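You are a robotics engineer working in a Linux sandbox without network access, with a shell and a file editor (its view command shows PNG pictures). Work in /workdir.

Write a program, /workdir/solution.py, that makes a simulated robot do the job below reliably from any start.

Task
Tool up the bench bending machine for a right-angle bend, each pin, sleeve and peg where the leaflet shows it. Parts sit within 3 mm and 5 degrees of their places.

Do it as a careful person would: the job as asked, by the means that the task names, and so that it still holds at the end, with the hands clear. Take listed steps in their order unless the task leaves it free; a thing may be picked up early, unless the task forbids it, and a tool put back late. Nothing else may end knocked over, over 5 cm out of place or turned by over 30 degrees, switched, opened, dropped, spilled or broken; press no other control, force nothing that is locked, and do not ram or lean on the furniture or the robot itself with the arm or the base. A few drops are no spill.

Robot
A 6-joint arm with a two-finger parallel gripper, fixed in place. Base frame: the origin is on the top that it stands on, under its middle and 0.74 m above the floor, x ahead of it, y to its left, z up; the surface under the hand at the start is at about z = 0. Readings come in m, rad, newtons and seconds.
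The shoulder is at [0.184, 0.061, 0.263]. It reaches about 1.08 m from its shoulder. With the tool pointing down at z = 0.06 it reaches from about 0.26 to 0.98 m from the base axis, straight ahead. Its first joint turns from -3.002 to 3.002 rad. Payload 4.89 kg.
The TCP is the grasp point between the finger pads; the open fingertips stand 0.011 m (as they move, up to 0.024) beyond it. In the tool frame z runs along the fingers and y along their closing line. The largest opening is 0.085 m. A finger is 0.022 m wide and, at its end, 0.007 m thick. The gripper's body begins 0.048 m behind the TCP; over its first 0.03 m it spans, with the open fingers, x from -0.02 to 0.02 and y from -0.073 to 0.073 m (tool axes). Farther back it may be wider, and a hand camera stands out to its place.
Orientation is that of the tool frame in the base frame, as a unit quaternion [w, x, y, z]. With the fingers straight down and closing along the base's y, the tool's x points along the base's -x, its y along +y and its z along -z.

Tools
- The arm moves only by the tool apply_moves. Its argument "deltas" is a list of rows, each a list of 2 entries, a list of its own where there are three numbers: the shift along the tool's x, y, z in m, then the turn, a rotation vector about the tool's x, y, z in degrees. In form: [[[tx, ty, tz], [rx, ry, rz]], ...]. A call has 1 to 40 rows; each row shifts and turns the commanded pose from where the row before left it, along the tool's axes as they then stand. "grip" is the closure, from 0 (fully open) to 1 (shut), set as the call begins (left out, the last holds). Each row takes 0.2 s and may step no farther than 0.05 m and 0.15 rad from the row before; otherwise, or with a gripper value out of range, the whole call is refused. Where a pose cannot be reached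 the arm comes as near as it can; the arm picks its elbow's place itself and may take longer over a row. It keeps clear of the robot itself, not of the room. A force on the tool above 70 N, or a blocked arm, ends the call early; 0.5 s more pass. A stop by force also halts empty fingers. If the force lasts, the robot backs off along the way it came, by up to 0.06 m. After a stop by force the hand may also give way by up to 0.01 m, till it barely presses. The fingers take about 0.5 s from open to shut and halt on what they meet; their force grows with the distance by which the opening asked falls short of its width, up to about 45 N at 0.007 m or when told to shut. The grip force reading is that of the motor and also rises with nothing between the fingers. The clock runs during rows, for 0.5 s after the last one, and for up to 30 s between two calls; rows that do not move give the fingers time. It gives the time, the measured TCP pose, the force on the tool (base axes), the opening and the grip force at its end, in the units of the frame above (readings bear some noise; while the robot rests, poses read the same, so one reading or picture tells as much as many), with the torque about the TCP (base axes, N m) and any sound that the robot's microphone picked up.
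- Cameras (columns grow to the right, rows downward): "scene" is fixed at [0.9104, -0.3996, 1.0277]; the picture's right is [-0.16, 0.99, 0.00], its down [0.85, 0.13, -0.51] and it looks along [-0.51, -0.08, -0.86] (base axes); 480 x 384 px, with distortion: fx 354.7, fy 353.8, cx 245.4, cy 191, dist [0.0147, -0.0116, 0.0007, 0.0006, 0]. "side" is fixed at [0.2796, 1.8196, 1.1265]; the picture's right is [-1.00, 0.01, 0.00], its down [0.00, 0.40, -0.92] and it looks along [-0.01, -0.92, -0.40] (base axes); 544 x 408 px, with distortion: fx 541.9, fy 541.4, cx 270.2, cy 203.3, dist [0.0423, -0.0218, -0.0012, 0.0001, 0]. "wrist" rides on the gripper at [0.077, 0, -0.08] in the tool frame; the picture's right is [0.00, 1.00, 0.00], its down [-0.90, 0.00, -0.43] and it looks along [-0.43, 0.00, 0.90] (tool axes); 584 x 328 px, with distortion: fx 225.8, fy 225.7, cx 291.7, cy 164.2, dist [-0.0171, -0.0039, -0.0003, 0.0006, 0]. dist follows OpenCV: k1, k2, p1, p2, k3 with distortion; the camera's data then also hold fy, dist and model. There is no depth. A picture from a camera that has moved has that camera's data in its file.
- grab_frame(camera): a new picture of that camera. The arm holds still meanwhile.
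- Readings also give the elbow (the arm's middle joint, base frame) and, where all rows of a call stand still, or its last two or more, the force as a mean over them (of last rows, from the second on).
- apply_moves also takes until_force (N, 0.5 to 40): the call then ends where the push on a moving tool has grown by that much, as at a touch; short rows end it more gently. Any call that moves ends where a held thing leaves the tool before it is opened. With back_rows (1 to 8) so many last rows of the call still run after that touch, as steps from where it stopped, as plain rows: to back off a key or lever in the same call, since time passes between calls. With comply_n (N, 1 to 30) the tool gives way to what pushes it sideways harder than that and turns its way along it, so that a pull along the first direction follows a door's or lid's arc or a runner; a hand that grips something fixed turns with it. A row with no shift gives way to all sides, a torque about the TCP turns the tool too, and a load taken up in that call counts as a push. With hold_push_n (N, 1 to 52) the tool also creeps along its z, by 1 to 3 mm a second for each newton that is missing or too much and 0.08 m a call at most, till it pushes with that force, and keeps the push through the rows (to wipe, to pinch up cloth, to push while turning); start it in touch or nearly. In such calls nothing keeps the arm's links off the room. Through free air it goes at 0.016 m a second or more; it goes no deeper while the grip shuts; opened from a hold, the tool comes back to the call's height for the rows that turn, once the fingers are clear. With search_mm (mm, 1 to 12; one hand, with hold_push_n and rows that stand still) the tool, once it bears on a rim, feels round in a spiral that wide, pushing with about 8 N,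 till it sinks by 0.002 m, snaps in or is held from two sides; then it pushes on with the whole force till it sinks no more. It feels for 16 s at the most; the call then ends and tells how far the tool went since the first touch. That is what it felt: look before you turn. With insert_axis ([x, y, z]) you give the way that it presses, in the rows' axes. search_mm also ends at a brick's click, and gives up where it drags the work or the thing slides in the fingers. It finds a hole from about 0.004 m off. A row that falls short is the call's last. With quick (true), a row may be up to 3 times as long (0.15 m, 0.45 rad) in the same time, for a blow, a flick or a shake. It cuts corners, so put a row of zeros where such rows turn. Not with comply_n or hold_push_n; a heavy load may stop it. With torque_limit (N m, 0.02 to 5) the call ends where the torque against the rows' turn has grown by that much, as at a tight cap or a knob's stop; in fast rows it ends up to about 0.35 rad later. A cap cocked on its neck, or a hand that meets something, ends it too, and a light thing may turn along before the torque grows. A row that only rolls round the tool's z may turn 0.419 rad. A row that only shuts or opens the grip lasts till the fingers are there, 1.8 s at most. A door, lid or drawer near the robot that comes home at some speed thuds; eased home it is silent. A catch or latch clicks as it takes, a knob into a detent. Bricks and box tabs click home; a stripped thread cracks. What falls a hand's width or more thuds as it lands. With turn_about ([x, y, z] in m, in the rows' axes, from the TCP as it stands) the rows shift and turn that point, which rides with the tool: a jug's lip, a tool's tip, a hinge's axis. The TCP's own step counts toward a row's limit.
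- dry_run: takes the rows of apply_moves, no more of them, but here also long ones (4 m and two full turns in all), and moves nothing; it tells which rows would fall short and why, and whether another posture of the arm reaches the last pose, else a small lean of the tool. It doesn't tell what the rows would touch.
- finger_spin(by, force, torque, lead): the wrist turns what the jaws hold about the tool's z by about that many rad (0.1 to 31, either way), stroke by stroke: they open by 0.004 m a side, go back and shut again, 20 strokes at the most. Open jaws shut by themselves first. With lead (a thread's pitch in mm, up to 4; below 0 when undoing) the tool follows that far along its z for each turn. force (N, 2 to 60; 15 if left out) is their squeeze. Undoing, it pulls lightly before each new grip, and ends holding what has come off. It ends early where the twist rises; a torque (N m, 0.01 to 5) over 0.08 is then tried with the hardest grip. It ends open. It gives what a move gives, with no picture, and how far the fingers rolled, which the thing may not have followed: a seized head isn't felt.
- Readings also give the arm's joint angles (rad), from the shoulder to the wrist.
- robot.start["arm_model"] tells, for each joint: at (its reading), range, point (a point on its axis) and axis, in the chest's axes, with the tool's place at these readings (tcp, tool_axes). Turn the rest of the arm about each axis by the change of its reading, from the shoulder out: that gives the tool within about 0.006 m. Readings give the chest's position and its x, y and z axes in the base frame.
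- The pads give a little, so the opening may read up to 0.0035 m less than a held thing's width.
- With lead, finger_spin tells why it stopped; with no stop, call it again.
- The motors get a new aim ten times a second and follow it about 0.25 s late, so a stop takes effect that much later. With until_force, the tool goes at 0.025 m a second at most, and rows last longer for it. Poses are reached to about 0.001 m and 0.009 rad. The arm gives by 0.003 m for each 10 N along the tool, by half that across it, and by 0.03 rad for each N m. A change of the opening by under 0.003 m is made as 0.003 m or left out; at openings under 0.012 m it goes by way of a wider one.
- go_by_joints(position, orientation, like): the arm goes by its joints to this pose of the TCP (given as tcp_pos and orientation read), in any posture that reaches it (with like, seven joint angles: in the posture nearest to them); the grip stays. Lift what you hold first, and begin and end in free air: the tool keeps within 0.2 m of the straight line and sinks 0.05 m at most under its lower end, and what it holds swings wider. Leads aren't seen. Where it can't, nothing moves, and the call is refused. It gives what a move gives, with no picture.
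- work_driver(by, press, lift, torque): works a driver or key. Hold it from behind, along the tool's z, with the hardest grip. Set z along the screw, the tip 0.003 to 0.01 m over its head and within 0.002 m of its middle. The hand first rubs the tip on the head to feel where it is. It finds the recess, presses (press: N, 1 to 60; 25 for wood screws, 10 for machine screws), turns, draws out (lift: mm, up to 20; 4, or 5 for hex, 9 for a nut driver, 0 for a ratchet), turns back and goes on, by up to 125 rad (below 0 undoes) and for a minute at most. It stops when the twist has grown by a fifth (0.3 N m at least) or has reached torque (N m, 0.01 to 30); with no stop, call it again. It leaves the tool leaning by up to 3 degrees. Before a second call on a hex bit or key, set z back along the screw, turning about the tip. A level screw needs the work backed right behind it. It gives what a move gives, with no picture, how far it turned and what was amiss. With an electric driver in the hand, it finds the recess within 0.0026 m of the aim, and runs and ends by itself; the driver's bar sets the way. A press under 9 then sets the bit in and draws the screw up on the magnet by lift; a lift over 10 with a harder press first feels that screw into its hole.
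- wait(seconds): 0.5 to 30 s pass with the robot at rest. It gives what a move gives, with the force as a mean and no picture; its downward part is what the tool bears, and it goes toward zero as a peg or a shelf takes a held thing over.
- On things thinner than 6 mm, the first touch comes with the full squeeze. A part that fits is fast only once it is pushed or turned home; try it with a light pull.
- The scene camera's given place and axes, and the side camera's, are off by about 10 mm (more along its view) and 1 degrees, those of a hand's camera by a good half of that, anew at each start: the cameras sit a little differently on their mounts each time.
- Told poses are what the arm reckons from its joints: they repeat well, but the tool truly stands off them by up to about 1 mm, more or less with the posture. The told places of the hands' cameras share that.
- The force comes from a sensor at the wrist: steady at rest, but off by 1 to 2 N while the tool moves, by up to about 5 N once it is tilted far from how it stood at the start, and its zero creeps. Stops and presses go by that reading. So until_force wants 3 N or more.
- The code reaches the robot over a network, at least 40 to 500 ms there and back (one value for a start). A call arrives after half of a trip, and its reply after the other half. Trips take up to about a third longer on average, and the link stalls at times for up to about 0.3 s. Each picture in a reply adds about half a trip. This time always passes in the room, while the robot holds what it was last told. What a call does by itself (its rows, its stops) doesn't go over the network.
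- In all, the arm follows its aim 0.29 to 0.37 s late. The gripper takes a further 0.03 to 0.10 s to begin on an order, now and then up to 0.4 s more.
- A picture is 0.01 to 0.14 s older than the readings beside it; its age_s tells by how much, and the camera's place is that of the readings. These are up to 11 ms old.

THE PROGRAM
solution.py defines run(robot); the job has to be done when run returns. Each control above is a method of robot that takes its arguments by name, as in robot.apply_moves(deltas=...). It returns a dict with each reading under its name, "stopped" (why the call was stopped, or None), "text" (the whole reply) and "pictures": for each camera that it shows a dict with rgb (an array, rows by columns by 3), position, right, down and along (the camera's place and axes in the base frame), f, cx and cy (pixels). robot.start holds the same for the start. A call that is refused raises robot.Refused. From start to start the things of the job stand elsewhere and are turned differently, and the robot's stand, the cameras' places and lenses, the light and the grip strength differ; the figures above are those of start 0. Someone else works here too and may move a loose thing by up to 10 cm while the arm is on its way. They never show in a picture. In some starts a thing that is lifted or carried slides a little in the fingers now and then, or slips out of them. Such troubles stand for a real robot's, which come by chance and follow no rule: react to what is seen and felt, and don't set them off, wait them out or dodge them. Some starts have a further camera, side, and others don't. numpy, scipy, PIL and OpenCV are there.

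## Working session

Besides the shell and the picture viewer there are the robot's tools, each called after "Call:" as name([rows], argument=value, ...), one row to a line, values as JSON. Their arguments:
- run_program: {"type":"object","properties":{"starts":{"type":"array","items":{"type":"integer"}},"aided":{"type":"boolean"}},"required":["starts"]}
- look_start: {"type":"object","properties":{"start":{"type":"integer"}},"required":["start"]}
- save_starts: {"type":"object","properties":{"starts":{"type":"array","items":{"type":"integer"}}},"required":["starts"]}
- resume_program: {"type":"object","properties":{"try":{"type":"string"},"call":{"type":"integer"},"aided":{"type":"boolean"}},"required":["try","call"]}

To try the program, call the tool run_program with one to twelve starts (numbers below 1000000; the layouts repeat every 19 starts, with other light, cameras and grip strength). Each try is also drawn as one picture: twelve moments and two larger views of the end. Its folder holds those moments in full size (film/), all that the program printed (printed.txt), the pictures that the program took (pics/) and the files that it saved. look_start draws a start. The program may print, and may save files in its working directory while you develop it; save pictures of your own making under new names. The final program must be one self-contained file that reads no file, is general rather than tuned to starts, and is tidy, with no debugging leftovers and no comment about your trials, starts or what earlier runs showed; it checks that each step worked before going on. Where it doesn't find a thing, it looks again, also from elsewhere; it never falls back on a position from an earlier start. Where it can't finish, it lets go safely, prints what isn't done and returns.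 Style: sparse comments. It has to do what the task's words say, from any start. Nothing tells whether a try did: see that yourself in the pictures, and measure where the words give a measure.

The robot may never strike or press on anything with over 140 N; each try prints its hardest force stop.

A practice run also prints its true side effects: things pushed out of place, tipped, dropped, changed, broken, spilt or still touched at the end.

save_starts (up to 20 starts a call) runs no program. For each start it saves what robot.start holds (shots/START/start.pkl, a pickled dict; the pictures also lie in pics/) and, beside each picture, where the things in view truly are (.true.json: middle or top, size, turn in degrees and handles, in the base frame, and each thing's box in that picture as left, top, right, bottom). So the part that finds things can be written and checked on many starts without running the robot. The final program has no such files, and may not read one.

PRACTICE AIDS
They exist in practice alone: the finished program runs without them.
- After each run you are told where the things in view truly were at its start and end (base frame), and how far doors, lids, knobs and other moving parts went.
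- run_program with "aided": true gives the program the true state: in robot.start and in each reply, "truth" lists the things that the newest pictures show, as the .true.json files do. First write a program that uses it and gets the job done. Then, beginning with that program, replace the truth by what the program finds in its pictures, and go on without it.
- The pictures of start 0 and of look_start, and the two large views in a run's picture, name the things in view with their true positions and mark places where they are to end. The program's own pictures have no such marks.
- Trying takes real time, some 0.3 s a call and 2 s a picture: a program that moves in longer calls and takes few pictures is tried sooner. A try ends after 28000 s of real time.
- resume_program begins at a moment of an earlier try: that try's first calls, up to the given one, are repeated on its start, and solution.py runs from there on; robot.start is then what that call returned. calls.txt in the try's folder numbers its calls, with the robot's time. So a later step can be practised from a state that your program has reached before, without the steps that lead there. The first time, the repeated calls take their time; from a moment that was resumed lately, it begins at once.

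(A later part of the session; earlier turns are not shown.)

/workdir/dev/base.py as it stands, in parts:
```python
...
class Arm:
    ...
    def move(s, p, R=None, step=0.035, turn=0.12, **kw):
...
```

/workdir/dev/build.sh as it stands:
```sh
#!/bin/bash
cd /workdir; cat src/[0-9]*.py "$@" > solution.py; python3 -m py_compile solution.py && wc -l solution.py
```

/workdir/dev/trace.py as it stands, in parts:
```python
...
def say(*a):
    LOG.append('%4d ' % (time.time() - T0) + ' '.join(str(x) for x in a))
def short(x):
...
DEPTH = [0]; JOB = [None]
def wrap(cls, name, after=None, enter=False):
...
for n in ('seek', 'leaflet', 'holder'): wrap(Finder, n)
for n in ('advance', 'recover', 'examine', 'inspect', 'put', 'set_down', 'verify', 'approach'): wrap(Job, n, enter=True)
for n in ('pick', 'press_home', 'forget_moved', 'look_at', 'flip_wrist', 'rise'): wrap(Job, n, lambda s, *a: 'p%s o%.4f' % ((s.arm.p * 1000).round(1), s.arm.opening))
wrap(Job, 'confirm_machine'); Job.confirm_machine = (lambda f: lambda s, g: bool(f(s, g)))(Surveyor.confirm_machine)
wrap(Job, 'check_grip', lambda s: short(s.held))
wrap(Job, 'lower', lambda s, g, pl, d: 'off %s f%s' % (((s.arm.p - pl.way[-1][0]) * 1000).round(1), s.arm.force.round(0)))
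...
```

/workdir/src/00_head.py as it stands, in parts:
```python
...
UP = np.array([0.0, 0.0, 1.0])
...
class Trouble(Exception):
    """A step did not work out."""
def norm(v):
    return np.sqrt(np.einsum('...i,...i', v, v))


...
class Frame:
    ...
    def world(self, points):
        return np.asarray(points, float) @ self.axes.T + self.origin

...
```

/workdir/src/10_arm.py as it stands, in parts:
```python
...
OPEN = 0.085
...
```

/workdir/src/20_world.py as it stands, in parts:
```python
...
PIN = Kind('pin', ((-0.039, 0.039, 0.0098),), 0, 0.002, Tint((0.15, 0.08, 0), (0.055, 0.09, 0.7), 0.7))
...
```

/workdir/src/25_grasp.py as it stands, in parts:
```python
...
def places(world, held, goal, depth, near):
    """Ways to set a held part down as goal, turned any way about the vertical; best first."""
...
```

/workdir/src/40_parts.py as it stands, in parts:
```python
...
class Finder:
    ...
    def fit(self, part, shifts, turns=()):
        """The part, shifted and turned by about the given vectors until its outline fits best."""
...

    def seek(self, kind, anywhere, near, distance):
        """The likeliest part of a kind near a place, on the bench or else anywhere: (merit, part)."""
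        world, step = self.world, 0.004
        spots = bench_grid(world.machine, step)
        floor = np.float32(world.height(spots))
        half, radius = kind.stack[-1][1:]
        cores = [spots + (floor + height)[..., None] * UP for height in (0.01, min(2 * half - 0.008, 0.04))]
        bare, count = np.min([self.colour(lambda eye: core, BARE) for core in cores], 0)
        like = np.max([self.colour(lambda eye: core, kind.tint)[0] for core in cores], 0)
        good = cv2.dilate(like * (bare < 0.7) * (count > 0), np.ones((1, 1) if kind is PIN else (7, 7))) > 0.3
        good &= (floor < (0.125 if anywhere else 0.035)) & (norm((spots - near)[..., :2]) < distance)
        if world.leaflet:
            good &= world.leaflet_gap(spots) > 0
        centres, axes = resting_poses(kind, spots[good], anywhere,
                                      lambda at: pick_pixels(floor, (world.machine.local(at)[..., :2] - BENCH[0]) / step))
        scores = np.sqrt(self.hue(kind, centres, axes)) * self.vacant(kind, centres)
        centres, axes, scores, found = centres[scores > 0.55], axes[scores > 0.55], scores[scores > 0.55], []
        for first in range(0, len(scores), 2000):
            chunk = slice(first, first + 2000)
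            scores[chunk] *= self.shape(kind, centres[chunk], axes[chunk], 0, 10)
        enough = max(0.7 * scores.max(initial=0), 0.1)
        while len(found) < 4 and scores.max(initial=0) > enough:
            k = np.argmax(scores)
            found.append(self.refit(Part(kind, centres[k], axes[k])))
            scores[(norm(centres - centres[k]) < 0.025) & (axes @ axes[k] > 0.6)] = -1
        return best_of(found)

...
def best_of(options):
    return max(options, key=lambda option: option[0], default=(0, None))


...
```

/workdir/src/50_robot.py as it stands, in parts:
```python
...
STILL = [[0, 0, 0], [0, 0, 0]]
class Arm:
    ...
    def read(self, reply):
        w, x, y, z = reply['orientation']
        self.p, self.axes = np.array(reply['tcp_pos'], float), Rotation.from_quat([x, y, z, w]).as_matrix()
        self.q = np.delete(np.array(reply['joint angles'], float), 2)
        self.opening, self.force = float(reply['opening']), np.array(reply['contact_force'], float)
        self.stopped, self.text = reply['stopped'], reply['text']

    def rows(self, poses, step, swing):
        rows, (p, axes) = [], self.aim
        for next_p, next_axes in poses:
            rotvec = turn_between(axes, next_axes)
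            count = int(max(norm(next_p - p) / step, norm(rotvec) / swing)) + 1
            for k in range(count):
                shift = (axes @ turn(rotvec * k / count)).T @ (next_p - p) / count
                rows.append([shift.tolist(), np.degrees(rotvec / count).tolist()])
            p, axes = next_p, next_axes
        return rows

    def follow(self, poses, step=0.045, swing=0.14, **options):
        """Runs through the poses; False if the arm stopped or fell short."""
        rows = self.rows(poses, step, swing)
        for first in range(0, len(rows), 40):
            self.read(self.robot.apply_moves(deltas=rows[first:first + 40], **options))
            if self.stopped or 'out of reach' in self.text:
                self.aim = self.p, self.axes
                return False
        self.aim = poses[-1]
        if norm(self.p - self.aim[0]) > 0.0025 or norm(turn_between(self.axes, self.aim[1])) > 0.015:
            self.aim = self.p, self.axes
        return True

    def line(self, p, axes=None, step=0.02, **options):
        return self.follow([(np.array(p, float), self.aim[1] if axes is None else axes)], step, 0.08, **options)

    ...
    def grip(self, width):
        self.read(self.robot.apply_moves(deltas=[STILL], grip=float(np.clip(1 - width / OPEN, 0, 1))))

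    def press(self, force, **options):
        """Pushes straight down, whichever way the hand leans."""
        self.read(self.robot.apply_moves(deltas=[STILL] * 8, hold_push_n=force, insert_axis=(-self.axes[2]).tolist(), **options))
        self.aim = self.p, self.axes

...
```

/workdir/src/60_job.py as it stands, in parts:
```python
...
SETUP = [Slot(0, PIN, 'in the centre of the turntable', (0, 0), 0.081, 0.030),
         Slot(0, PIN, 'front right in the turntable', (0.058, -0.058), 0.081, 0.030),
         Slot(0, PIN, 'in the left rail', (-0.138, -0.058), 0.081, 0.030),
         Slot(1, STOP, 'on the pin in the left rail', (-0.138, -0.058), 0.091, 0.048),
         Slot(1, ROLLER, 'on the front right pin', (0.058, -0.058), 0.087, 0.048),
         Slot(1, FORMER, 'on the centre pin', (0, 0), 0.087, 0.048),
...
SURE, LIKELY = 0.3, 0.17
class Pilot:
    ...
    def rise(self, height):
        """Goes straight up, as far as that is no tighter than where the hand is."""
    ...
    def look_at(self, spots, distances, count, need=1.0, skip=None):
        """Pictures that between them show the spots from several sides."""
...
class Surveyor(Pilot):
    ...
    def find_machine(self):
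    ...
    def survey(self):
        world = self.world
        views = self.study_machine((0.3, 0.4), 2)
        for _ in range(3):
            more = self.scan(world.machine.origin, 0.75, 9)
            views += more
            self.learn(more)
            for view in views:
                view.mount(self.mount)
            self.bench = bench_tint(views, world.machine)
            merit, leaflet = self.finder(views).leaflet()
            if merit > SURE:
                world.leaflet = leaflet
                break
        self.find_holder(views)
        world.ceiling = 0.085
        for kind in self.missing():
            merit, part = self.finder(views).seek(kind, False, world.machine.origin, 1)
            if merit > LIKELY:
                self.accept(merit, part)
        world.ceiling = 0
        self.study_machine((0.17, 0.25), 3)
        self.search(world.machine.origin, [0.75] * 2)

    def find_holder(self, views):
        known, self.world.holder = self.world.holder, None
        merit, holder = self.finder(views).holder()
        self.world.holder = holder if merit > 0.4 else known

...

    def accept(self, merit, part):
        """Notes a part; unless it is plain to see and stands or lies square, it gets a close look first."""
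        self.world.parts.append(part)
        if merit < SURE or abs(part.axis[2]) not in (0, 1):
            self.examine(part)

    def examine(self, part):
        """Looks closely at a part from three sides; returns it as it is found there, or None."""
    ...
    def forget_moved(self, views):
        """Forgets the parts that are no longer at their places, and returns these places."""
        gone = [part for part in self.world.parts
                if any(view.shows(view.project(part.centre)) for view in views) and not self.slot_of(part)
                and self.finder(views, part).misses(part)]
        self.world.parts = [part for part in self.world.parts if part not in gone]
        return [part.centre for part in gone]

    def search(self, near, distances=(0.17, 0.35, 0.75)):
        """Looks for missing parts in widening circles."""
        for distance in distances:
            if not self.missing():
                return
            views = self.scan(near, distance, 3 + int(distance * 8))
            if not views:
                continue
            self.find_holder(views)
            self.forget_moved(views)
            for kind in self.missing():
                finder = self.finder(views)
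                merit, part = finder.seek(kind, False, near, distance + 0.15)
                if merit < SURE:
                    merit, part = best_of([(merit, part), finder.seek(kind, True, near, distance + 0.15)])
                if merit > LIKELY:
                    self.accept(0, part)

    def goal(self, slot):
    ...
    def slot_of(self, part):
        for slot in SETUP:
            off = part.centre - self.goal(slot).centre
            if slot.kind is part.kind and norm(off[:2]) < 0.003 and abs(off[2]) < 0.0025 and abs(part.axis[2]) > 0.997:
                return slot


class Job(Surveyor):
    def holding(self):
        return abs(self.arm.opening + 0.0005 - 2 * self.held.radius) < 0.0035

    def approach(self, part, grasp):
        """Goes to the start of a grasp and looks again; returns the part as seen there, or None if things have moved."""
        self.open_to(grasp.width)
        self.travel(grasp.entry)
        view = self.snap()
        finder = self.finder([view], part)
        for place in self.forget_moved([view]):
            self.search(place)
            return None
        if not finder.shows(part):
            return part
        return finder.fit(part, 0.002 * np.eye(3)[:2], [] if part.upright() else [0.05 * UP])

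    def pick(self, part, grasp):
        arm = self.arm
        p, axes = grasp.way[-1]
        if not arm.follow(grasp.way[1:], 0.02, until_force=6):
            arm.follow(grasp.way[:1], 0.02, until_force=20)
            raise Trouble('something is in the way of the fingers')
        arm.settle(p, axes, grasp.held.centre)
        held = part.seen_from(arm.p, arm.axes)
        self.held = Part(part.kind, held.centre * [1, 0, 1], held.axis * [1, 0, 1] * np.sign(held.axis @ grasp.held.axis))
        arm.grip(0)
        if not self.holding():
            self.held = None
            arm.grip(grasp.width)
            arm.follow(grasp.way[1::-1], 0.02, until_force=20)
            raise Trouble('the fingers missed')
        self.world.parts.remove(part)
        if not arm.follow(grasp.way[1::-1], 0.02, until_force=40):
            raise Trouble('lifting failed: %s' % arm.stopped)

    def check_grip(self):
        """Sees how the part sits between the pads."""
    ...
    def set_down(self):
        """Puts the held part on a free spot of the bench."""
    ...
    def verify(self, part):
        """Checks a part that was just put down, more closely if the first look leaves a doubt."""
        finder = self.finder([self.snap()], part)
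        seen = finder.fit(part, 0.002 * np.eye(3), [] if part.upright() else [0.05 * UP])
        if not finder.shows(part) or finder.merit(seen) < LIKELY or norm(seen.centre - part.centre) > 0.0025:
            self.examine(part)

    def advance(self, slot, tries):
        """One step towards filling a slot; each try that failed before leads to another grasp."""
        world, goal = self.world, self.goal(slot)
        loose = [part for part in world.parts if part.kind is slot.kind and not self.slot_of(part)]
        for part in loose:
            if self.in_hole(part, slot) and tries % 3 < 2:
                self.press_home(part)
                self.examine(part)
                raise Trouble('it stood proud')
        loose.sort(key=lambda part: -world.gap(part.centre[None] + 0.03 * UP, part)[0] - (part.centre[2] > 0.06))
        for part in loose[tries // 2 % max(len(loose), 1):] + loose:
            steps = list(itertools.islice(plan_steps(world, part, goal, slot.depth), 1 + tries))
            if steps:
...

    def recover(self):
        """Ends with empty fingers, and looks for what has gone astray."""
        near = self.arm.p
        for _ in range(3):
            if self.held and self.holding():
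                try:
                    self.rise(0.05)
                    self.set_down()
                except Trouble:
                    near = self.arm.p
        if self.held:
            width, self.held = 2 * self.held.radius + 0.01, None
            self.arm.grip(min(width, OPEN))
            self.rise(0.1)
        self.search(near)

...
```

```bash
cd /workdir && awk 'NR>=104 && NR<=175' runs/016_start11/log.txt | cut -c1-190; cat runs/016_start11/printed.txt; grep -n -i "grip\|grasp" runs/016_start11/calls.txt | head -20
```

```text
 265  pick(former@[  57.4 -334.5   15. ] ax[0. 0. 1.], cost 0.5 lean 22 ) !! Trouble('lifting failed: stopped in row 3: the held thing left the tool; the commanded pose is now the measured o
 265 advance(large former on the centre pin, 1) !! Trouble('lifting failed: stopped in row 3: the held thing left the tool; the commanded pose is now the measured one')
 265 recover()
 268  rise(0.1) -> None p[  59.2 -335.4  161.8] o0.0679
 279  look_at(arr(105, 3), [0.25, 0.35], 4, arr(105,)) -> [v42, v43, v44, v45] p[  49.1 -447.3  190.9] o0.0853
 280  holder() -> [0, None] 
 280  forget_moved([v42, v43, v44, v45]) -> [] p[  49.1 -447.3  190.9] o0.0853
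 281  seek(large former, False, [ 0.059 -0.336  0.062], 0.32) -> [0.5166, former@[  53.1 -335.9   15. ] ax[0. 0. 1.]] 
 281  examine(former@[  53.1 -335.9   15. ] ax[0. 0. 1.])
 289   look_at(arr(4, 3), [0.17, 0.27], 3, former@[  53.1 -335.9   15. ] ax[0. 0. 1.]) -> [v46, v47, v48] p[  92.8 -357.1  128.4] o0.0853
 290   seek(large former, True, [ 0.053 -0.336  0.015], 0.05) -> [0.5026, former@[  53.1 -335.9   15. ] ax[0. 0. 1.]] 
 290  examine -> former@[  53.1 -335.9   15. ] ax[0. 0. 1.] 
 290 advance(large former on the centre pin, 2)
 290  approach(former@[  53.1 -335.9   15. ] ax[0. 0. 1.], cost 0.5 lean 22 )
 294   forget_moved([v49]) -> [] p[  55.5 -337.8  104.8] o0.0822
 294  approach -> former@[  53.3 -335.8   15. ] ax[0. 0. 1.] 
 302   follow stopped [  55.8 -336.8   72. ] stopped in row 4: the held thing left the tool; the commanded pose is now the measured one
 302  pick(former@[  53.3 -335.8   15. ] ax[0. 0. 1.], cost 0.5 lean 22 ) !! Trouble('lifting failed: stopped in row 4: the held thing left the tool; the commanded pose is now the measured o
 302 advance(large former on the centre pin, 2) !! Trouble('lifting failed: stopped in row 4: the held thing left the tool; the commanded pose is now the measured one')
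 302 recover()
 305  rise(0.1) -> None p[  55.6 -336.9  172.3] o0.0679
 315  look_at(arr(104, 3), [0.25, 0.35], 4, arr(104,)) -> [v50, v51, v52, v53] p[  -6.5 -441.4  194.4] o0.0853
 316  holder() -> [0, None] 
 317  forget_moved([v50, v51, v52, v53]) -> [] p[  -6.5 -441.4  194.4] o0.0853
 318  seek(large former, False, [ 0.056 -0.337  0.072], 0.32) -> [0.5248, former@[  50.1 -335.9   15. ] ax[0. 0. 1.]] 
 318  examine(former@[  50.1 -335.9   15. ] ax[0. 0. 1.])
 326   look_at(arr(4, 3), [0.17, 0.27], 3, former@[  50.1 -335.9   15. ] ax[0. 0. 1.]) -> [v54, v55, v56] p[  43.1 -385.7  140.3] o0.0853
 327   seek(large former, True, [ 0.05  -0.336  0.015], 0.05) -> [0.4611, former@[  50.1 -335.7   15. ] ax[0. 0. 1.]] 
 327  examine -> former@[  50.1 -335.7   15. ] ax[0. 0. 1.] 
 327 advance(large former on the centre pin, 3)
 328  approach(former@[  50.1 -335.7   15. ] ax[0. 0. 1.], cost 0.5 lean 22 )
 332   forget_moved([v57]) -> [] p[  51.7 -337.9  105.2] o0.0822
 332  approach -> former@[  50.5 -335.8   15. ] ax[0. 0. 1.] 
 340  pick(former@[  50.5 -335.8   15. ] ax[0. 0. 1.], cost 0.5 lean 22 ) -> None p[  52.1 -337.9  105.2] o0.0567
 340  put(former@[ 243.1 -505.3   87. ] ax[0. 0. 1.], cost 0.1 lean 22 , 0.048)
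 345    merit check_grip 0.34 former@[ 242.5 -505.2  164.6] ax[-0. -0.  1.]
 345   check_grip() -> None former@[-1.   0.  10.2] ax[ 0.38  0.   -0.93]
 352    follow stopped [ 246.4 -505.4   96.5] stopped in row 3: the force on the tool changed by as much as was asked; the commanded pose now lies on the ro
 352   lower(former@[ 243.1 -505.3   87. ] ax[0. 0. 1.], cost 0.0 lean 22 , 0.048) -> True off [ 0.4 -0.1 -0.4] f[ 1. -1. -1.]
 353  put -> former@[ 243.1 -505.3   87. ] ax[-0.  0.  1.] 
 353  verify(former@[ 243.1 -505.3   87. ] ax[-0.  0.  1.])
 354   merit verify 0.43 former@[ 243.3 -505.7   89.3] ax[0. 0. 1.]
 354 advance(angle peg in the 90 degree hole, 0)
 355  approach(le peg@[ 403.4 -699.6   29.8] ax[-0.01 -0.04  1.  ], cost 0.0 lean 0 )
 358   forget_moved([v60]) -> [] p[ 401.8 -700.1  112.6] o0.0456
 358  approach -> le peg@[ 403.5 -699.2   29.8] ax[-0.01 -0.04  1.  ] 
 367  pick(le peg@[ 403.5 -699.2   29.8] ax[-0.01 -0.04  1.  ], cost 0.0 lean 0 ) -> None p[ 401.8 -700.2  112.9] o0.0223
 367  put(le peg@[ 170.2 -593.    74. ] ax[0. 0. 1.], cost 0.1 lean 0 , 0.022)
 372    merit check_grip 0.27 le peg@[ 168.8 -595.4  122.4] ax[ 0.05 -0.03  1.  ]
 372   check_grip() -> None le peg@[-3.1  0.  31.8] ax[-0.04 -0.   -1.  ]
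 380    follow stopped [ 169.6 -589.8  120.3] stopped in row 2: the force on the tool changed by as much as was asked; the commanded pose now lies on the ro
 396    press(10, 5) -> None p[ 168.6 -590.9  109.6] f[1. 0. 0.] stopped in row 8: it sank and bears again, or is held from two sides; the commanded pose i
 399    press(30) -> None p[ 169.5 -592.6   98.4] f[ 4.  3. 24.] 
 399   lower(le peg@[ 170.2 -593.    74. ] ax[0. 0. 1.], cost 0.0 lean -2 , 0.022) -> True off [-0.  -3.8 -7.3] f[ 4.  3. 24.]
 401  put -> le peg@[ 170.2 -593.    74. ] ax[-0.  0.  1.] 
 405   follow stopped [ 170.3 -593.5  122.3] stopped in row 2: the force on the tool changed by as much as was asked; the commanded pose now lies on the ro
 408   press(48) -> None p[ 170.4 -593.6  122.1] f[ 0. 16. 48.] 
 409  press_home(le peg@[ 170.2 -593.    74. ] ax[-0.  0.  1.]) -> -0.0002273 p[ 170.3 -592.8  142.5] o0.0000
 409  verify(le peg@[ 170.2 -593.    74. ] ax[-0.  0.  1.])
 410   merit verify 0.30 le peg@[ 170.  -593.5   71.9] ax[0. 0. 1.]
 410 inspect()
 418  look_at(arr(7, 3), [0.2, 0.3], 3) -> [v63, v64, v65] p[ 303.1 -488.3  239.2] o0.0849
 418  merit inspect 0.00 pin@[ 243.5 -505.4   80.6] ax[0. 0. 1.]
 418  examine(pin@[ 243.1 -505.3   81. ] ax[ 0. -0.  1.])
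 427   look_at([[ 0.243 -0.505  0.12 ]], [0.17, 0.27], 3, pin@[ 243.1 -505.3   81. ] ax[ 0. -0.  1.]) -> [v66, v67, v68] p[ 269.9 -505.1  206.6] o0.0849
 429   seek(pin, True, [ 0.243 -0.505  0.081], 0.05) -> [0.1106, pin@[ 244.5 -551.    81. ] ax[0. 0. 1.]] 
 429  merit inspect 0.00 pin@[ 236.1 -423.3   80.7] ax[ 0. -0.  1.]
 429  examine(pin@[ 235.5 -423.6   81. ] ax[-0. -0.  1.])
 437   look_at([[ 0.236 -0.424  0.12 ]], [0.17, 0.27], 3, pin@[ 235.5 -423.6   81. ] ax[-0. -0.  1.]) -> [v69, v70, v71] p[ 232.7 -438.2  217.9] o0.0849
 439   seek(pin, True, [ 0.236 -0.424  0.081], 0.05) -> [0.1026, pin@[ 279.1 -440.6   85.2] ax[ 0.08 -0.01  1.  ]] 
 439  merit inspect 0.00 pin@[ 386.5 -548.5   81.3] ax[0. 0. 1.]
 439  examine(pin@[ 386.3 -548.9   81. ] ax[0. 0. 1.])
large former on the centre pin: lifting failed: stopped in row 4: the held thing left the tool; the commanded pose is now the measured one
large former on the centre pin: lifting failed: stopped in row 3: the held thing left the tool; the commanded pose is now the measured one
large former on the centre pin: lifting failed: stopped in row 4: the held thing left the tool; the commanded pose is now the measured one
pin in the centre of the turntable: it was not found
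pin in the centre of the turntable: it was not found
pin in the centre of the turntable: it was not found
pin front right in the turntable: it was not found
pin front right in the turntable: it was not found
pin front right in the turntable: it was not found
pin in the left rail: it cannot be taken
pin in the left rail: it was not found
pin in the left rail: it cannot be taken
pin in the centre of the turntable: it cannot be taken
pin in the centre of the turntable: it cannot be taken
pin in the centre of the turntable: it cannot be taken
pin front right in the turntable: it cannot be taken
pin front right in the turntable: it cannot be taken
pin front right in the turntable: it cannot be taken
pin in the left rail: it cannot be taken
pin in the left rail: it cannot be taken
pin in the left rail: it cannot be taken
Not done: pin in the centre of the turntable
Not done: pin front right in the turntable
Not done: pin in the left rail
cpu 1391 views 806 machine F[ 243.1 -505.3] 140.3
```

View /workdir/runs/016_start11/film.png

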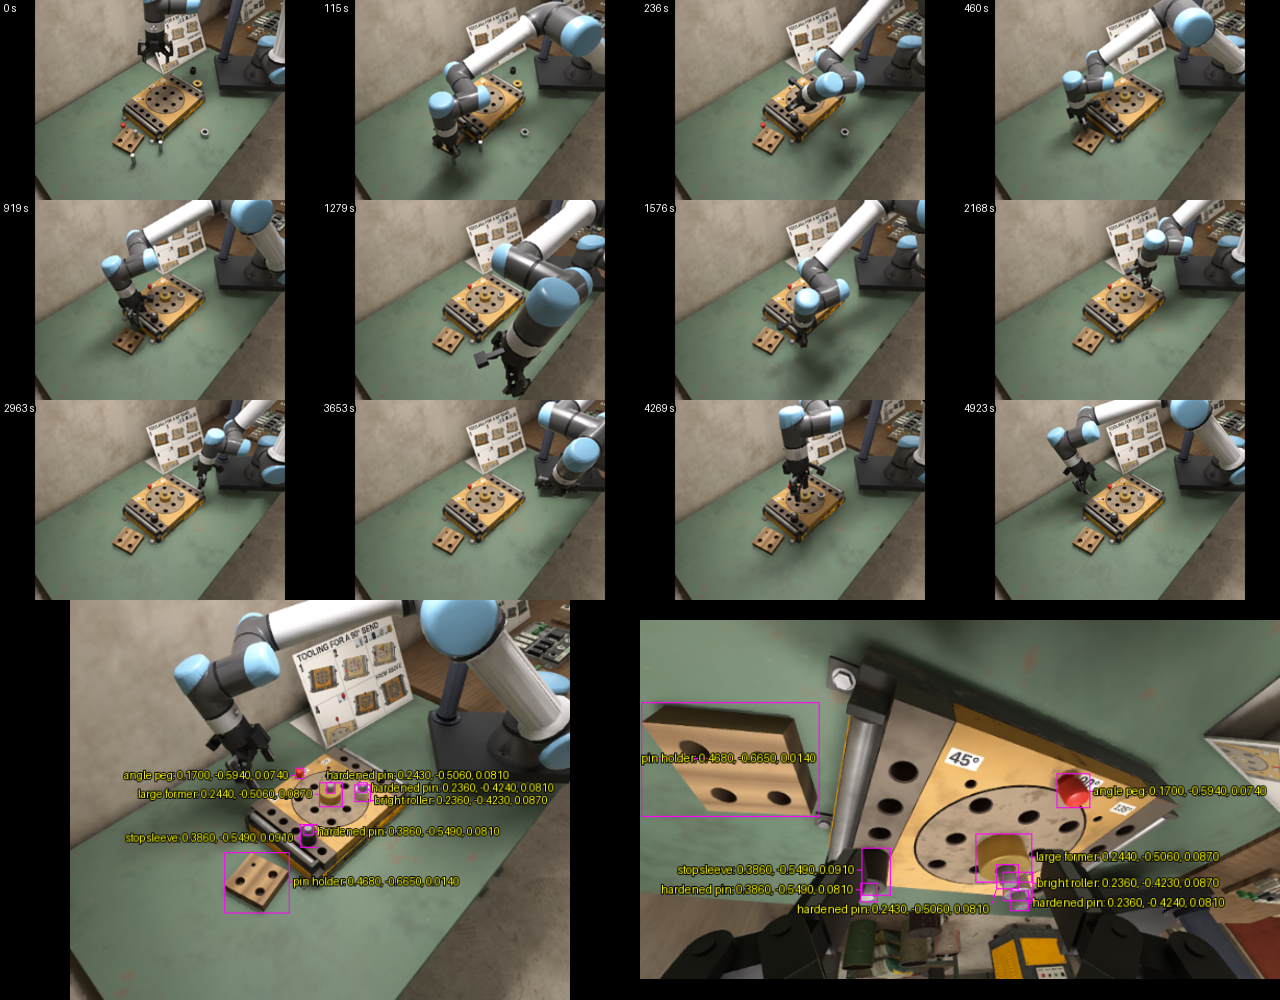

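```bash
cd /workdir && cp -r src tmp/src_ctx3 && python3 - <<'E'
import re
p='src/60_job.py'; s=open(p).read()
def sub(a,b):
    global s
    assert s.count(a)==1,(s.count(a),a); s=s.replace(a,b)
sub('''        """Looks for missing parts in widening circles."""
        for distance''','''        """Looks for missing parts in widening circles."""
        mirages = []
        for distance''')
sub('''                merit, part = finder.seek(kind, False, near, distance + 0.15)
                if merit < SURE:
                    merit, part = best_of([(merit, part), finder.seek(kind, True, near, distance + 0.15)])
                if merit > LIKELY:
                    self.accept(0, part)
''','''                merit, part = finder.seek(kind, False, near, distance + 0.15, mirages)
                if merit < SURE:
                    merit, part = best_of([(merit, part), finder.seek(kind, True, near, distance + 0.15, mirages)])
                if merit > LIKELY:
                    self.world.parts.append(part)
                    if not self.examine(part):
                        mirages.append(part)
''')
sub('''            if merit > LIKELY:
                self.accept(merit, part)
        world.ceiling = 0''','''            if merit > LIKELY:
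                world.parts.append(part)
                if merit < SURE or abs(part.axis[2]) not in (0, 1):
                    self.examine(part)
        world.ceiling = 0''')
sub('''    def accept(self, merit, part):
        """Notes a part; unless it is plain to see and stands or lies square, it gets a close look first."""
        self.world.parts.append(part)
        if merit < SURE or abs(part.axis[2]) not in (0, 1):
            self.examine(part)

''','')
sub('''            merit, leaflet = self.finder(views).leaflet()
            if merit > SURE:
                world.leaflet = leaflet
                break
        self.find_holder(views)
''','''            if not world.leaflet:
                merit, leaflet = self.finder(views).leaflet()
                world.leaflet = leaflet if merit > SURE else None
            self.find_holder(views)
            if world.leaflet and world.holder:
                break
''')
sub('''        arm.grip(0)
        if not self.holding():
            self.held = None
            arm.grip(grasp.width)
            arm.follow(grasp.way[1::-1], 0.02, until_force=20)
            raise Trouble('the fingers missed')
        self.world.parts.remove(part)
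        if not arm.follow(grasp.way[1::-1], 0.02, until_force=40):
            raise Trouble('lifting failed: %s' % arm.stopped)
''','''        arm.grip(0)
        gripped = self.holding()
        if not gripped or not arm.follow(grasp.way[1::-1], 0.02, until_force=35) and self.holding():
            self.held = None
            arm.grip(grasp.width)
            arm.follow(grasp.way[:1], 0.02, until_force=20)
            raise Trouble('it does not come free' if gripped else 'the fingers missed')
        self.world.parts.remove(part)
        if arm.stopped:
            raise Trouble('it slipped out of the fingers')
''')
i=s.index('    def recover(self):')
s=s[:i]+'''    def let_go(self):
        """Ends with empty fingers; what they still hold is put on the bench."""
        for _ in range(3):
            if self.held:
                self.arm.rest()
            if self.held and self.holding():
                try:
                    self.rise(0.05)
                    self.verify(self.set_down())
                except Trouble as trouble:
                    print('Putting a part down: %s' % trouble)
        if self.held:
            if self.holding():
                self.arm.line(self.arm.p - 0.25 * UP, until_force=6)
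            self.held = None
            self.arm.grip(min(self.arm.opening + 0.02, OPEN))
            self.rise(0.1)

    def open_slots(self):
        filled = [self.slot_of(part) for part in self.world.parts]
        return [slot for slot in SETUP if slot not in filled]

    def inspect(self):
        """Looks over what sits on the machine; what is not in its place counts as loose again."""
        seated = [part for part in self.world.parts if self.slot_of(part) and part.kind is not PIN]
        views = seated and self.look_at(np.array([part.centre + (part.half + 0.002) * UP for part in seated]), (0.2, 0.3), 3)
        for part in seated if views else ():
            finder = self.finder(views, part)
            seen = finder.fit(part, 0.002 * np.eye(3))
            if finder.merit(seen) < LIKELY or not self.slot_of(seen):
                self.examine(part)

    def fill(self, slot):
        failures, searches = 0, 0
        for _ in range(20):
            if slot not in self.open_slots() or failures > 11 or searches > 2:
                return
            missing = len(self.missing())
            try:
                self.advance(slot, failures)
            except Trouble as trouble:
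                print('The %s %s: %s' % (slot.kind.name, slot.name, trouble))
                failures += 1
            near = self.arm.p
            self.let_go()
            if len(self.missing()) > missing or slot in self.open_slots() and not self.loose(slot.kind):
                self.search(near)
                searches += not self.loose(slot.kind)

    def work(self):
        self.find_machine()
        self.survey()
        for _ in range(2):
            for slot in SETUP:
                if not any(other.place == slot.place and other.step < slot.step for other in self.open_slots()):
                    self.fill(slot)
            self.inspect()
            if not self.open_slots():
                return


def run(robot):
    job = Job(robot)
    try:
        job.work()
    except Trouble as trouble:
        print('Stopped: %s' % trouble)
    for slot in job.open_slots() if job.world else SETUP:
        print('Not done: %s %s' % (slot.kind.name, slot.name))
'''
sub('''        loose = [part for part in world.parts if part.kind is slot.kind and not self.slot_of(part)]
''','''        loose = self.loose(slot.kind)
''')
sub('''class Job(Surveyor):''','''    def loose(self, kind):
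        return [part for part in self.world.parts if part.kind is kind and not self.slot_of(part)]


class Job(Surveyor):''')
s=s.replace('''                return slot


    def loose''','''                return slot

    def loose''')
sub('''        for place in self.forget_moved([view]):
            self.search(place)
            return None
''','''        if self.forget_moved([view]):
            return None
''')
sub('''        """Forgets the parts that are no longer at their places, and returns these places."""''','''        """Forgets the parts that are no longer at their places, and returns them."""''')
sub("        return [part.centre for part in gone]","        return gone")
open(p,'w').write(s)

p='src/40_parts.py'; s=open(p).read()
sub("def seek(self, kind, anywhere, near, distance):","def seek(self, kind, anywhere, near, distance, mirages=()):")
sub('''        centres, axes, scores, found = centres[scores''','''        for mirage in mirages:
            scores *= (mirage.kind is not kind) | (norm(centres - mirage.centre) > 0.02) | (np.abs(axes @ mirage.axis) < 0.8)
        centres, axes, scores, found = centres[scores''')
s+='\n\n'
open(p,'w').write(s)

p='src/50_robot.py'; s=open(p).read()
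sub('''    def rows(self, poses''','''    def move(self, rows, **options):
        try:
            self.read(self.robot.apply_moves(deltas=rows, **options))
        except self.robot.Refused as refusal:
            raise Trouble('a move was refused: %s' % refusal)

    def rows(self, poses''')
sub("self.read(self.robot.apply_moves(deltas=rows[first:first + 40], **options))","self.move(rows[first:first + 40], **options)")
sub('''        self.read(self.robot.apply_moves(deltas=[STILL], grip=float(np.clip(1 - width / OPEN, 0, 1))))
''','''        self.move([STILL], grip=float(np.clip(1 - width / OPEN, 0, 1)))

    def rest(self):
        self.move([STILL])
''')
sub("self.read(self.robot.apply_moves(deltas=[STILL] * 8, hold_push_n=force, insert_axis=(-self.axes[2]).tolist(), **options))","self.move([STILL] * 8, hold_push_n=force, insert_axis=(-self.axes[2]).tolist(), **options)")
open(p,'w').write(s)

p='dev/trace.py'; s=open(p).read()
sub("'advance', 'recover',","'advance', 'search',")
sub("wrap(Job, 'check_grip', lambda s: short(s.held))","""_cg = Job.check_grip
def check_grip(self):
    say(' ' * DEPTH[0] + 'believed', short(self.held), 'o%.4f' % self.arm.opening); return _cg(self)
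Job.check_grip = check_grip
wrap(Job, 'check_grip', lambda s: short(s.held) + ' v%d' % (len(REC) - 1))""")
open(p,'w').write(s)
E
dev/build.sh dev/trace.py; grep -n "held thing" runs/016_start11/calls.txt | head; sed -n 95,112p runs/016_start11/calls.txt
```

```text
1787 solution.py
95 206.3 s grab_frame
96 207.6 s apply_moves
97 211.4 s apply_moves
98 212.4 s apply_moves
99 213.3 s apply_moves
100 214.5 s apply_moves
101 218.3 s apply_moves
102 223.2 s apply_moves
103 223.3 s grab_frame
104 225.3 s apply_moves
105 226.3 s apply_moves
106 227.2 s apply_moves
107 228.2 s apply_moves
108 231.1 s apply_moves
109 232.7 s apply_moves
110 234.4 s apply_moves
111 234.6 s grab_frame
112 236.4 s apply_moves
```

```bash
cd /workdir && sed -i 's/self.arm.line(self.arm.p - 0.25 \* UP, until_force=6)/self.arm.line(self.arm.p * [1, 1, 0], until_force=6)/' src/60_job.py && dev/build.sh dev/trace.py
```

```text
1787 solution.py
```

Call:
run_program(starts=[38,39,40,41,43,44,45,46,47,48])

```text
start 38: the program ran to its end; ended at 398 s after 191 calls; force stops 0; side effects: none; picture: runs/017_start38/film.png
truly, at the start (base frame, m): hardened pin middle [0.601, -0.397, 0.039], turned -174.0 degrees; large former middle [0.373, -0.248, 0.015], turned 109.0 degrees; hardened pin middle [0.569, -0.461, 0.039], turned -77.0 degrees; bright roller middle [0.223, -0.156, 0.015], turned -180.0 degrees; hardened pin middle [0.547, -0.718, 0.039], turned -24.0 degrees; stop sleeve middle [0.023, -0.245, 0.019], turned -180.0 degrees; angle peg middle [0.46, -0.579, 0.024], turned 99.0 degrees; pin holder middle [0.532, -0.55, 0.014], turned 142.0 degrees
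truly, at the end (base frame, m): hardened pin middle [0.249, -0.322, 0.081], turned 152.0 degrees; large former middle [0.259, -0.404, 0.087], turned 84.0 degrees; hardened pin middle [0.403, -0.444, 0.081], turned -92.0 degrees; bright roller middle [0.249, -0.322, 0.087], turned 165.0 degrees; hardened pin middle [0.259, -0.403, 0.081], turned -44.0 degrees; stop sleeve middle [0.402, -0.444, 0.091], turned -70.0 degrees; angle peg middle [0.188, -0.494, 0.074], turned 75.0 degrees; pin holder middle [0.532, -0.55, 0.014], turned 142.0 degrees
The large former on the centre pin: something is in the way of the fingers
cpu 41 views 43 machine F[ 258.5 -403.7] 141.8

start 39: the program ran to its end; ended at 393 s after 188 calls; force stops 0; side effects: none; picture: runs/017_start39/film.png
truly, at the start (base frame, m): hardened pin middle [0.415, -0.727, 0.039], turned 97.0 degrees; large former middle [-0.018, -0.334, 0.015], turned -59.0 degrees; hardened pin middle [0.323, -0.75, 0.039], turned 150.0 degrees; bright roller middle [0.316, -0.536, 0.015], turned 34.0 degrees; hardened pin middle [0.495, -0.844, 0.039], turned -157.0 degrees; stop sleeve middle [-0.155, -0.424, 0.019], turned 118.0 degrees; angle peg middle [0.251, -0.833, 0.024], turned 131.0 degrees; leaflet middle [-0.304, -0.528, 0.133], turned 127.0 degrees
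truly, at the end (base frame, m): hardened pin middle [0.137, -0.537, 0.081], turned 76.0 degrees; large former middle [0.131, -0.618, 0.087], turned -29.0 degrees; hardened pin middle [0.266, -0.684, 0.081], turned 148.0 degrees; bright roller middle [0.137, -0.536, 0.087], turned 12.0 degrees; hardened pin middle [0.131, -0.618, 0.081], turned 173.0 degrees; stop sleeve middle [0.266, -0.685, 0.091], turned 176.0 degrees; angle peg middle [0.045, -0.695, 0.075], turned 109.0 degrees; pin holder middle [0.374, -0.812, 0.014], turned 131.0 degrees; leaflet middle [-0.304, -0.528, 0.133], turned 127.0 degrees
The stop sleeve on the pin in the left rail: something is in the way of the fingers
cpu 42 views 43 machine F[ 131.9 -618. ] 131.2

start 40: the program ran to its end; ended at 336 s after 181 calls; force stops 0; side effects: none; picture: runs/017_start40/film.png
truly, at the start (base frame, m): hardened pin middle [0.737, -0.611, 0.039], turned 162.0 degrees; large former middle [-0.031, -0.365, 0.015], turned 155.0 degrees; hardened pin middle [0.576, -0.491, 0.039], turned 1.0 degrees; bright roller middle [0.406, -0.279, 0.015], turned -57.0 degrees; hardened pin middle [0.533, -0.712, 0.043], turned 147.0 degrees; stop sleeve middle [0.109, -0.424, 0.019], turned -55.0 degrees; angle peg middle [0.49, -0.684, 0.03], turned 147.0 degrees
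truly, at the end (base frame, m): hardened pin middle [0.309, -0.514, 0.081], turned 127.0 degrees; large former middle [0.308, -0.514, 0.087], turned -147.0 degrees; hardened pin middle [0.457, -0.533, 0.081], turned -9.0 degrees; bright roller middle [0.289, -0.435, 0.087], turned -78.0 degrees; hardened pin middle [0.288, -0.434, 0.081], turned 130.0 degrees; stop sleeve middle [0.456, -0.533, 0.091], turned -15.0 degrees; angle peg middle [0.251, -0.613, 0.074], turned 132.0 degrees; pin holder middle [0.527, -0.675, 0.014], turned 147.0 degrees
cpu 38 views 39 machine F[ 308.8 -514.1] 149.7

start 41: the program ran to its end; ended at 347 s after 181 calls; force stops 0; side effects: none; picture: runs/017_start41/film.png
truly, at the start (base frame, m): hardened pin middle [0.541, -0.649, 0.039], turned -84.0 degrees; large former middle [0.284, -0.38, 0.015], turned 37.0 degrees; hardened pin middle [0.452, -0.516, 0.039], turned 7.0 degrees; bright roller middle [-0.021, -0.369, 0.015], turned -135.0 degrees; hardened pin middle [0.31, -0.726, 0.039], turned -103.0 degrees; stop sleeve middle [-0.078, -0.327, 0.019], turned -48.0 degrees; angle peg middle [0.391, -0.724, 0.03], turned 134.0 degrees
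truly, at the end (base frame, m): hardened pin middle [0.176, -0.543, 0.081], turned -113.0 degrees; large former middle [0.177, -0.543, 0.087], turned 27.0 degrees; hardened pin middle [0.177, -0.462, 0.081], turned -21.0 degrees; bright roller middle [0.176, -0.462, 0.087], turned -94.0 degrees; hardened pin middle [0.314, -0.601, 0.081], turned -106.0 degrees; stop sleeve middle [0.313, -0.602, 0.091], turned 19.0 degrees; angle peg middle [0.095, -0.624, 0.074], turned 106.0 degrees; pin holder middle [0.429, -0.723, 0.014], turned 134.0 degrees; leaflet middle [-0.273, -0.404, 0.133], turned 140.0 degrees
cpu 38 views 39 machine F[ 175.6 -544.1] 134.5

start 43: the program ran to its end; ended at 586 s after 272 calls; force stops 0; side effects: none; picture: runs/017_start43/film.png
truly, at the start (base frame, m): hardened pin middle [0.478, -0.712, 0.039], turned 42.0 degrees; large former middle [-0.132, -0.297, 0.015], turned -39.0 degrees; hardened pin middle [0.464, -0.596, 0.039], turned -103.0 degrees; bright roller middle [0.106, -0.234, 0.015], turned -132.0 degrees; hardened pin middle [0.471, -0.643, 0.039], turned 142.0 degrees; stop sleeve middle [-0.08, -0.371, 0.019], turned 89.0 degrees; angle peg middle [0.393, -0.53, 0.024], turned -25.0 degrees
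truly, at the end (base frame, m): hardened pin middle [0.276, -0.604, 0.081], turned 38.0 degrees; large former middle [0.146, -0.528, 0.087], turned 34.0 degrees; hardened pin middle [0.159, -0.446, 0.081], turned -136.0 degrees; bright roller middle [0.159, -0.447, 0.087], turned -95.0 degrees; hardened pin middle [0.147, -0.528, 0.081], turned 116.0 degrees; stop sleeve middle [0.275, -0.604, 0.091], turned 167.0 degrees; angle peg middle [0.056, -0.596, 0.074], turned -57.0 degrees; pin holder middle [0.373, -0.74, 0.014], turned 127.0 degrees; leaflet middle [-0.256, -0.43, 0.133], turned 132.0 degrees
The pin in the centre of the turntable: it would not go in
The pin in the centre of the turntable: it slipped out of the fingers
The bright roller on the front right pin: the fingers missed
cpu 55 views 64 machine F[ 146.9 -527.8] 126.5

start 44: the program ran to its end; ended at 443 s after 214 calls; force stops 0; side effects: none; picture: runs/017_start44/film.png
truly, at the start (base frame, m): hardened pin middle [0.496, -0.531, 0.039], turned -68.0 degrees; large former middle [-0.072, -0.34, 0.015], turned 10.0 degrees; hardened pin middle [0.422, -0.424, 0.039], turned 159.0 degrees; bright roller middle [0.229, -0.346, 0.015], turned -112.0 degrees; hardened pin middle [0.403, -0.776, 0.039], turned -126.0 degrees; stop sleeve middle [-0.146, -0.264, 0.019], turned 145.0 degrees; angle peg middle [0.238, -0.748, 0.03], turned 140.0 degrees
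truly, at the end (base frame, m): hardened pin middle [0.235, -0.572, 0.081], turned -88.0 degrees; large former middle [0.1, -0.507, 0.087], turned 51.0 degrees; hardened pin middle [0.106, -0.425, 0.081], turned 117.0 degrees; bright roller middle [0.105, -0.425, 0.087], turned -144.0 degrees; hardened pin middle [0.1, -0.507, 0.081], turned -155.0 degrees; stop sleeve middle [0.235, -0.573, 0.091], turned -139.0 degrees; angle peg middle [0.015, -0.582, 0.074], turned -23.0 degrees; pin holder middle [0.276, -0.743, 0.014], turned 140.0 degrees; leaflet middle [-0.278, -0.423, 0.133], turned 120.0 degrees
The bright roller on the front right pin: it slipped out of the fingers
cpu 44 views 47 machine F[ 100.8 -507.6] 131.5

start 45: the program ran to its end; ended at 460 s after 221 calls; force stops 0; side effects: none; picture: runs/017_start45/film.png
truly, at the start (base frame, m): hardened pin middle [0.417, -0.656, 0.039], turned 60.0 degrees; large former middle [-0.148, -0.3, 0.015], turned 64.0 degrees; hardened pin middle [0.442, -0.603, 0.039], turned 14.0 degrees; bright roller middle [0.238, -0.457, 0.015], turned 31.0 degrees; hardened pin middle [0.208, -0.91, 0.039], turned -102.0 degrees; stop sleeve middle [-0.04, -0.393, 0.019], turned -10.0 degrees; angle peg middle [0.171, -0.871, 0.024], turned 163.0 degrees; leaflet middle [-0.315, -0.45, 0.133], turned 117.0 degrees
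truly, at the end (base frame, m): 
The pin front right in the turntable: stopped on the way: stopped in row 9: the held thing left the tool; the commanded pose is now the measured one
cpu 46 views 50 machine F[  80.  -614.3] 124.7

start 46: the program ran to its end; ended at 475 s after 244 calls; force stops 0; side effects: none; picture: runs/017_start46/film.png
truly, at the start (base frame, m): hardened pin middle [0.539, -0.465, 0.039], turned -113.0 degrees; large former middle [0.097, -0.29, 0.015], turned 150.0 degrees; hardened pin middle [0.562, -0.604, 0.043], turned 146.0 degrees; bright roller middle [-0.023, -0.24, 0.015], turned 74.0 degrees; hardened pin middle [0.665, -0.739, 0.039], turned 112.0 degrees; stop sleeve middle [0.006, -0.44, 0.019], turned -20.0 degrees; angle peg middle [0.465, -0.762, 0.024], turned -164.0 degrees; pin holder middle [0.568, -0.642, 0.014], turned 146.0 degrees
truly, at the end (base frame, m): hardened pin middle [0.266, -0.438, 0.081], turned -136.0 degrees; large former middle [0.283, -0.519, 0.087], turned -168.0 degrees; hardened pin middle [0.283, -0.519, 0.081], turned 129.0 degrees; bright roller middle [0.266, -0.439, 0.087], turned 124.0 degrees; hardened pin middle [0.431, -0.547, 0.081], turned 64.0 degrees; stop sleeve middle [0.431, -0.546, 0.091], turned 44.0 degrees; angle peg middle [0.22, -0.615, 0.074], turned -180.0 degrees; pin holder middle [0.568, -0.642, 0.014], turned 146.0 degrees
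The pin in the centre of the turntable: stopped on the way: stopped in row 9: the held thing left the tool; the commanded pose is now the measured one
The pin in the centre of the turntable: it slipped out of the fingers
cpu 49 views 58 machine F[ 282.3 -518.8] 146.5

start 47: the program ran to its end; ended at 413 s after 182 calls; force stops 0; side effects: none; picture: runs/017_start47/film.png
truly, at the start (base frame, m): hardened pin middle [0.583, -0.701, 0.039], turned 40.0 degrees; large former middle [-0.009, -0.323, 0.015], turned -123.0 degrees; hardened pin middle [0.48, -0.46, 0.039], turned 18.0 degrees; bright roller middle [0.282, -0.262, 0.015], turned -152.0 degrees; hardened pin middle [0.435, -0.758, 0.039], turned 110.0 degrees; stop sleeve middle [-0.129, -0.381, 0.019], turned -10.0 degrees; angle peg middle [0.501, -0.558, 0.024], turned 56.0 degrees
truly, at the end (base frame, m): hardened pin middle [0.183, -0.507, 0.081], turned 37.0 degrees; large former middle [0.183, -0.507, 0.087], turned -75.0 degrees; hardened pin middle [0.175, -0.424, 0.081], turned -17.0 degrees; bright roller middle [0.175, -0.424, 0.087], turned -173.0 degrees; hardened pin middle [0.327, -0.549, 0.081], turned 119.0 degrees; stop sleeve middle [0.328, -0.549, 0.091], turned 55.0 degrees; angle peg middle [0.111, -0.594, 0.074], turned 21.0 degrees; pin holder middle [0.454, -0.657, 0.014], turned 141.0 degrees
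cpu 40 views 42 machine F[ 183.4 -506.4] 140.7

start 48: the program ran to its end; ended at 483 s after 239 calls; force stops 0; side effects: none; picture: runs/017_start48/film.png
truly, at the start (base frame, m): hardened pin middle [0.664, 0.126, 0.039], turned 35.0 degrees; large former middle [0.49, 0.107, 0.015], turned -164.0 degrees; hardened pin middle [0.668, 0.05, 0.01], turned 5.0 degrees; bright roller middle [0.243, -0.199, 0.015], turned 118.0 degrees; hardened pin middle [0.738, -0.191, 0.039], turned 49.0 degrees; stop sleeve middle [0.11, -0.23, 0.019], turned -59.0 degrees; angle peg middle [0.708, -0.093, 0.024], turned 82.0 degrees; pin holder middle [0.773, -0.034, 0.014], turned -172.0 degrees
truly, at the end (base frame, m): hardened pin middle [0.411, -0.079, 0.081], turned -1.0 degrees; large former middle [0.477, -0.128, 0.087], turned 165.0 degrees; hardened pin middle [0.606, -0.053, 0.081], turned -21.0 degrees; bright roller middle [0.411, -0.079, 0.087], turned 164.0 degrees; hardened pin middle [0.477, -0.128, 0.081], turned 42.0 degrees; stop sleeve middle [0.606, -0.053, 0.091], turned 44.0 degrees; angle peg middle [0.492, -0.242, 0.074], turned -97.0 degrees; pin holder middle [0.773, -0.034, 0.014], turned -172.0 degrees
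The stop sleeve on the pin in the left rail: something is in the way of the fingers
cpu 50 views 52 machine F[ 476.7 -128.4] 187.4
```

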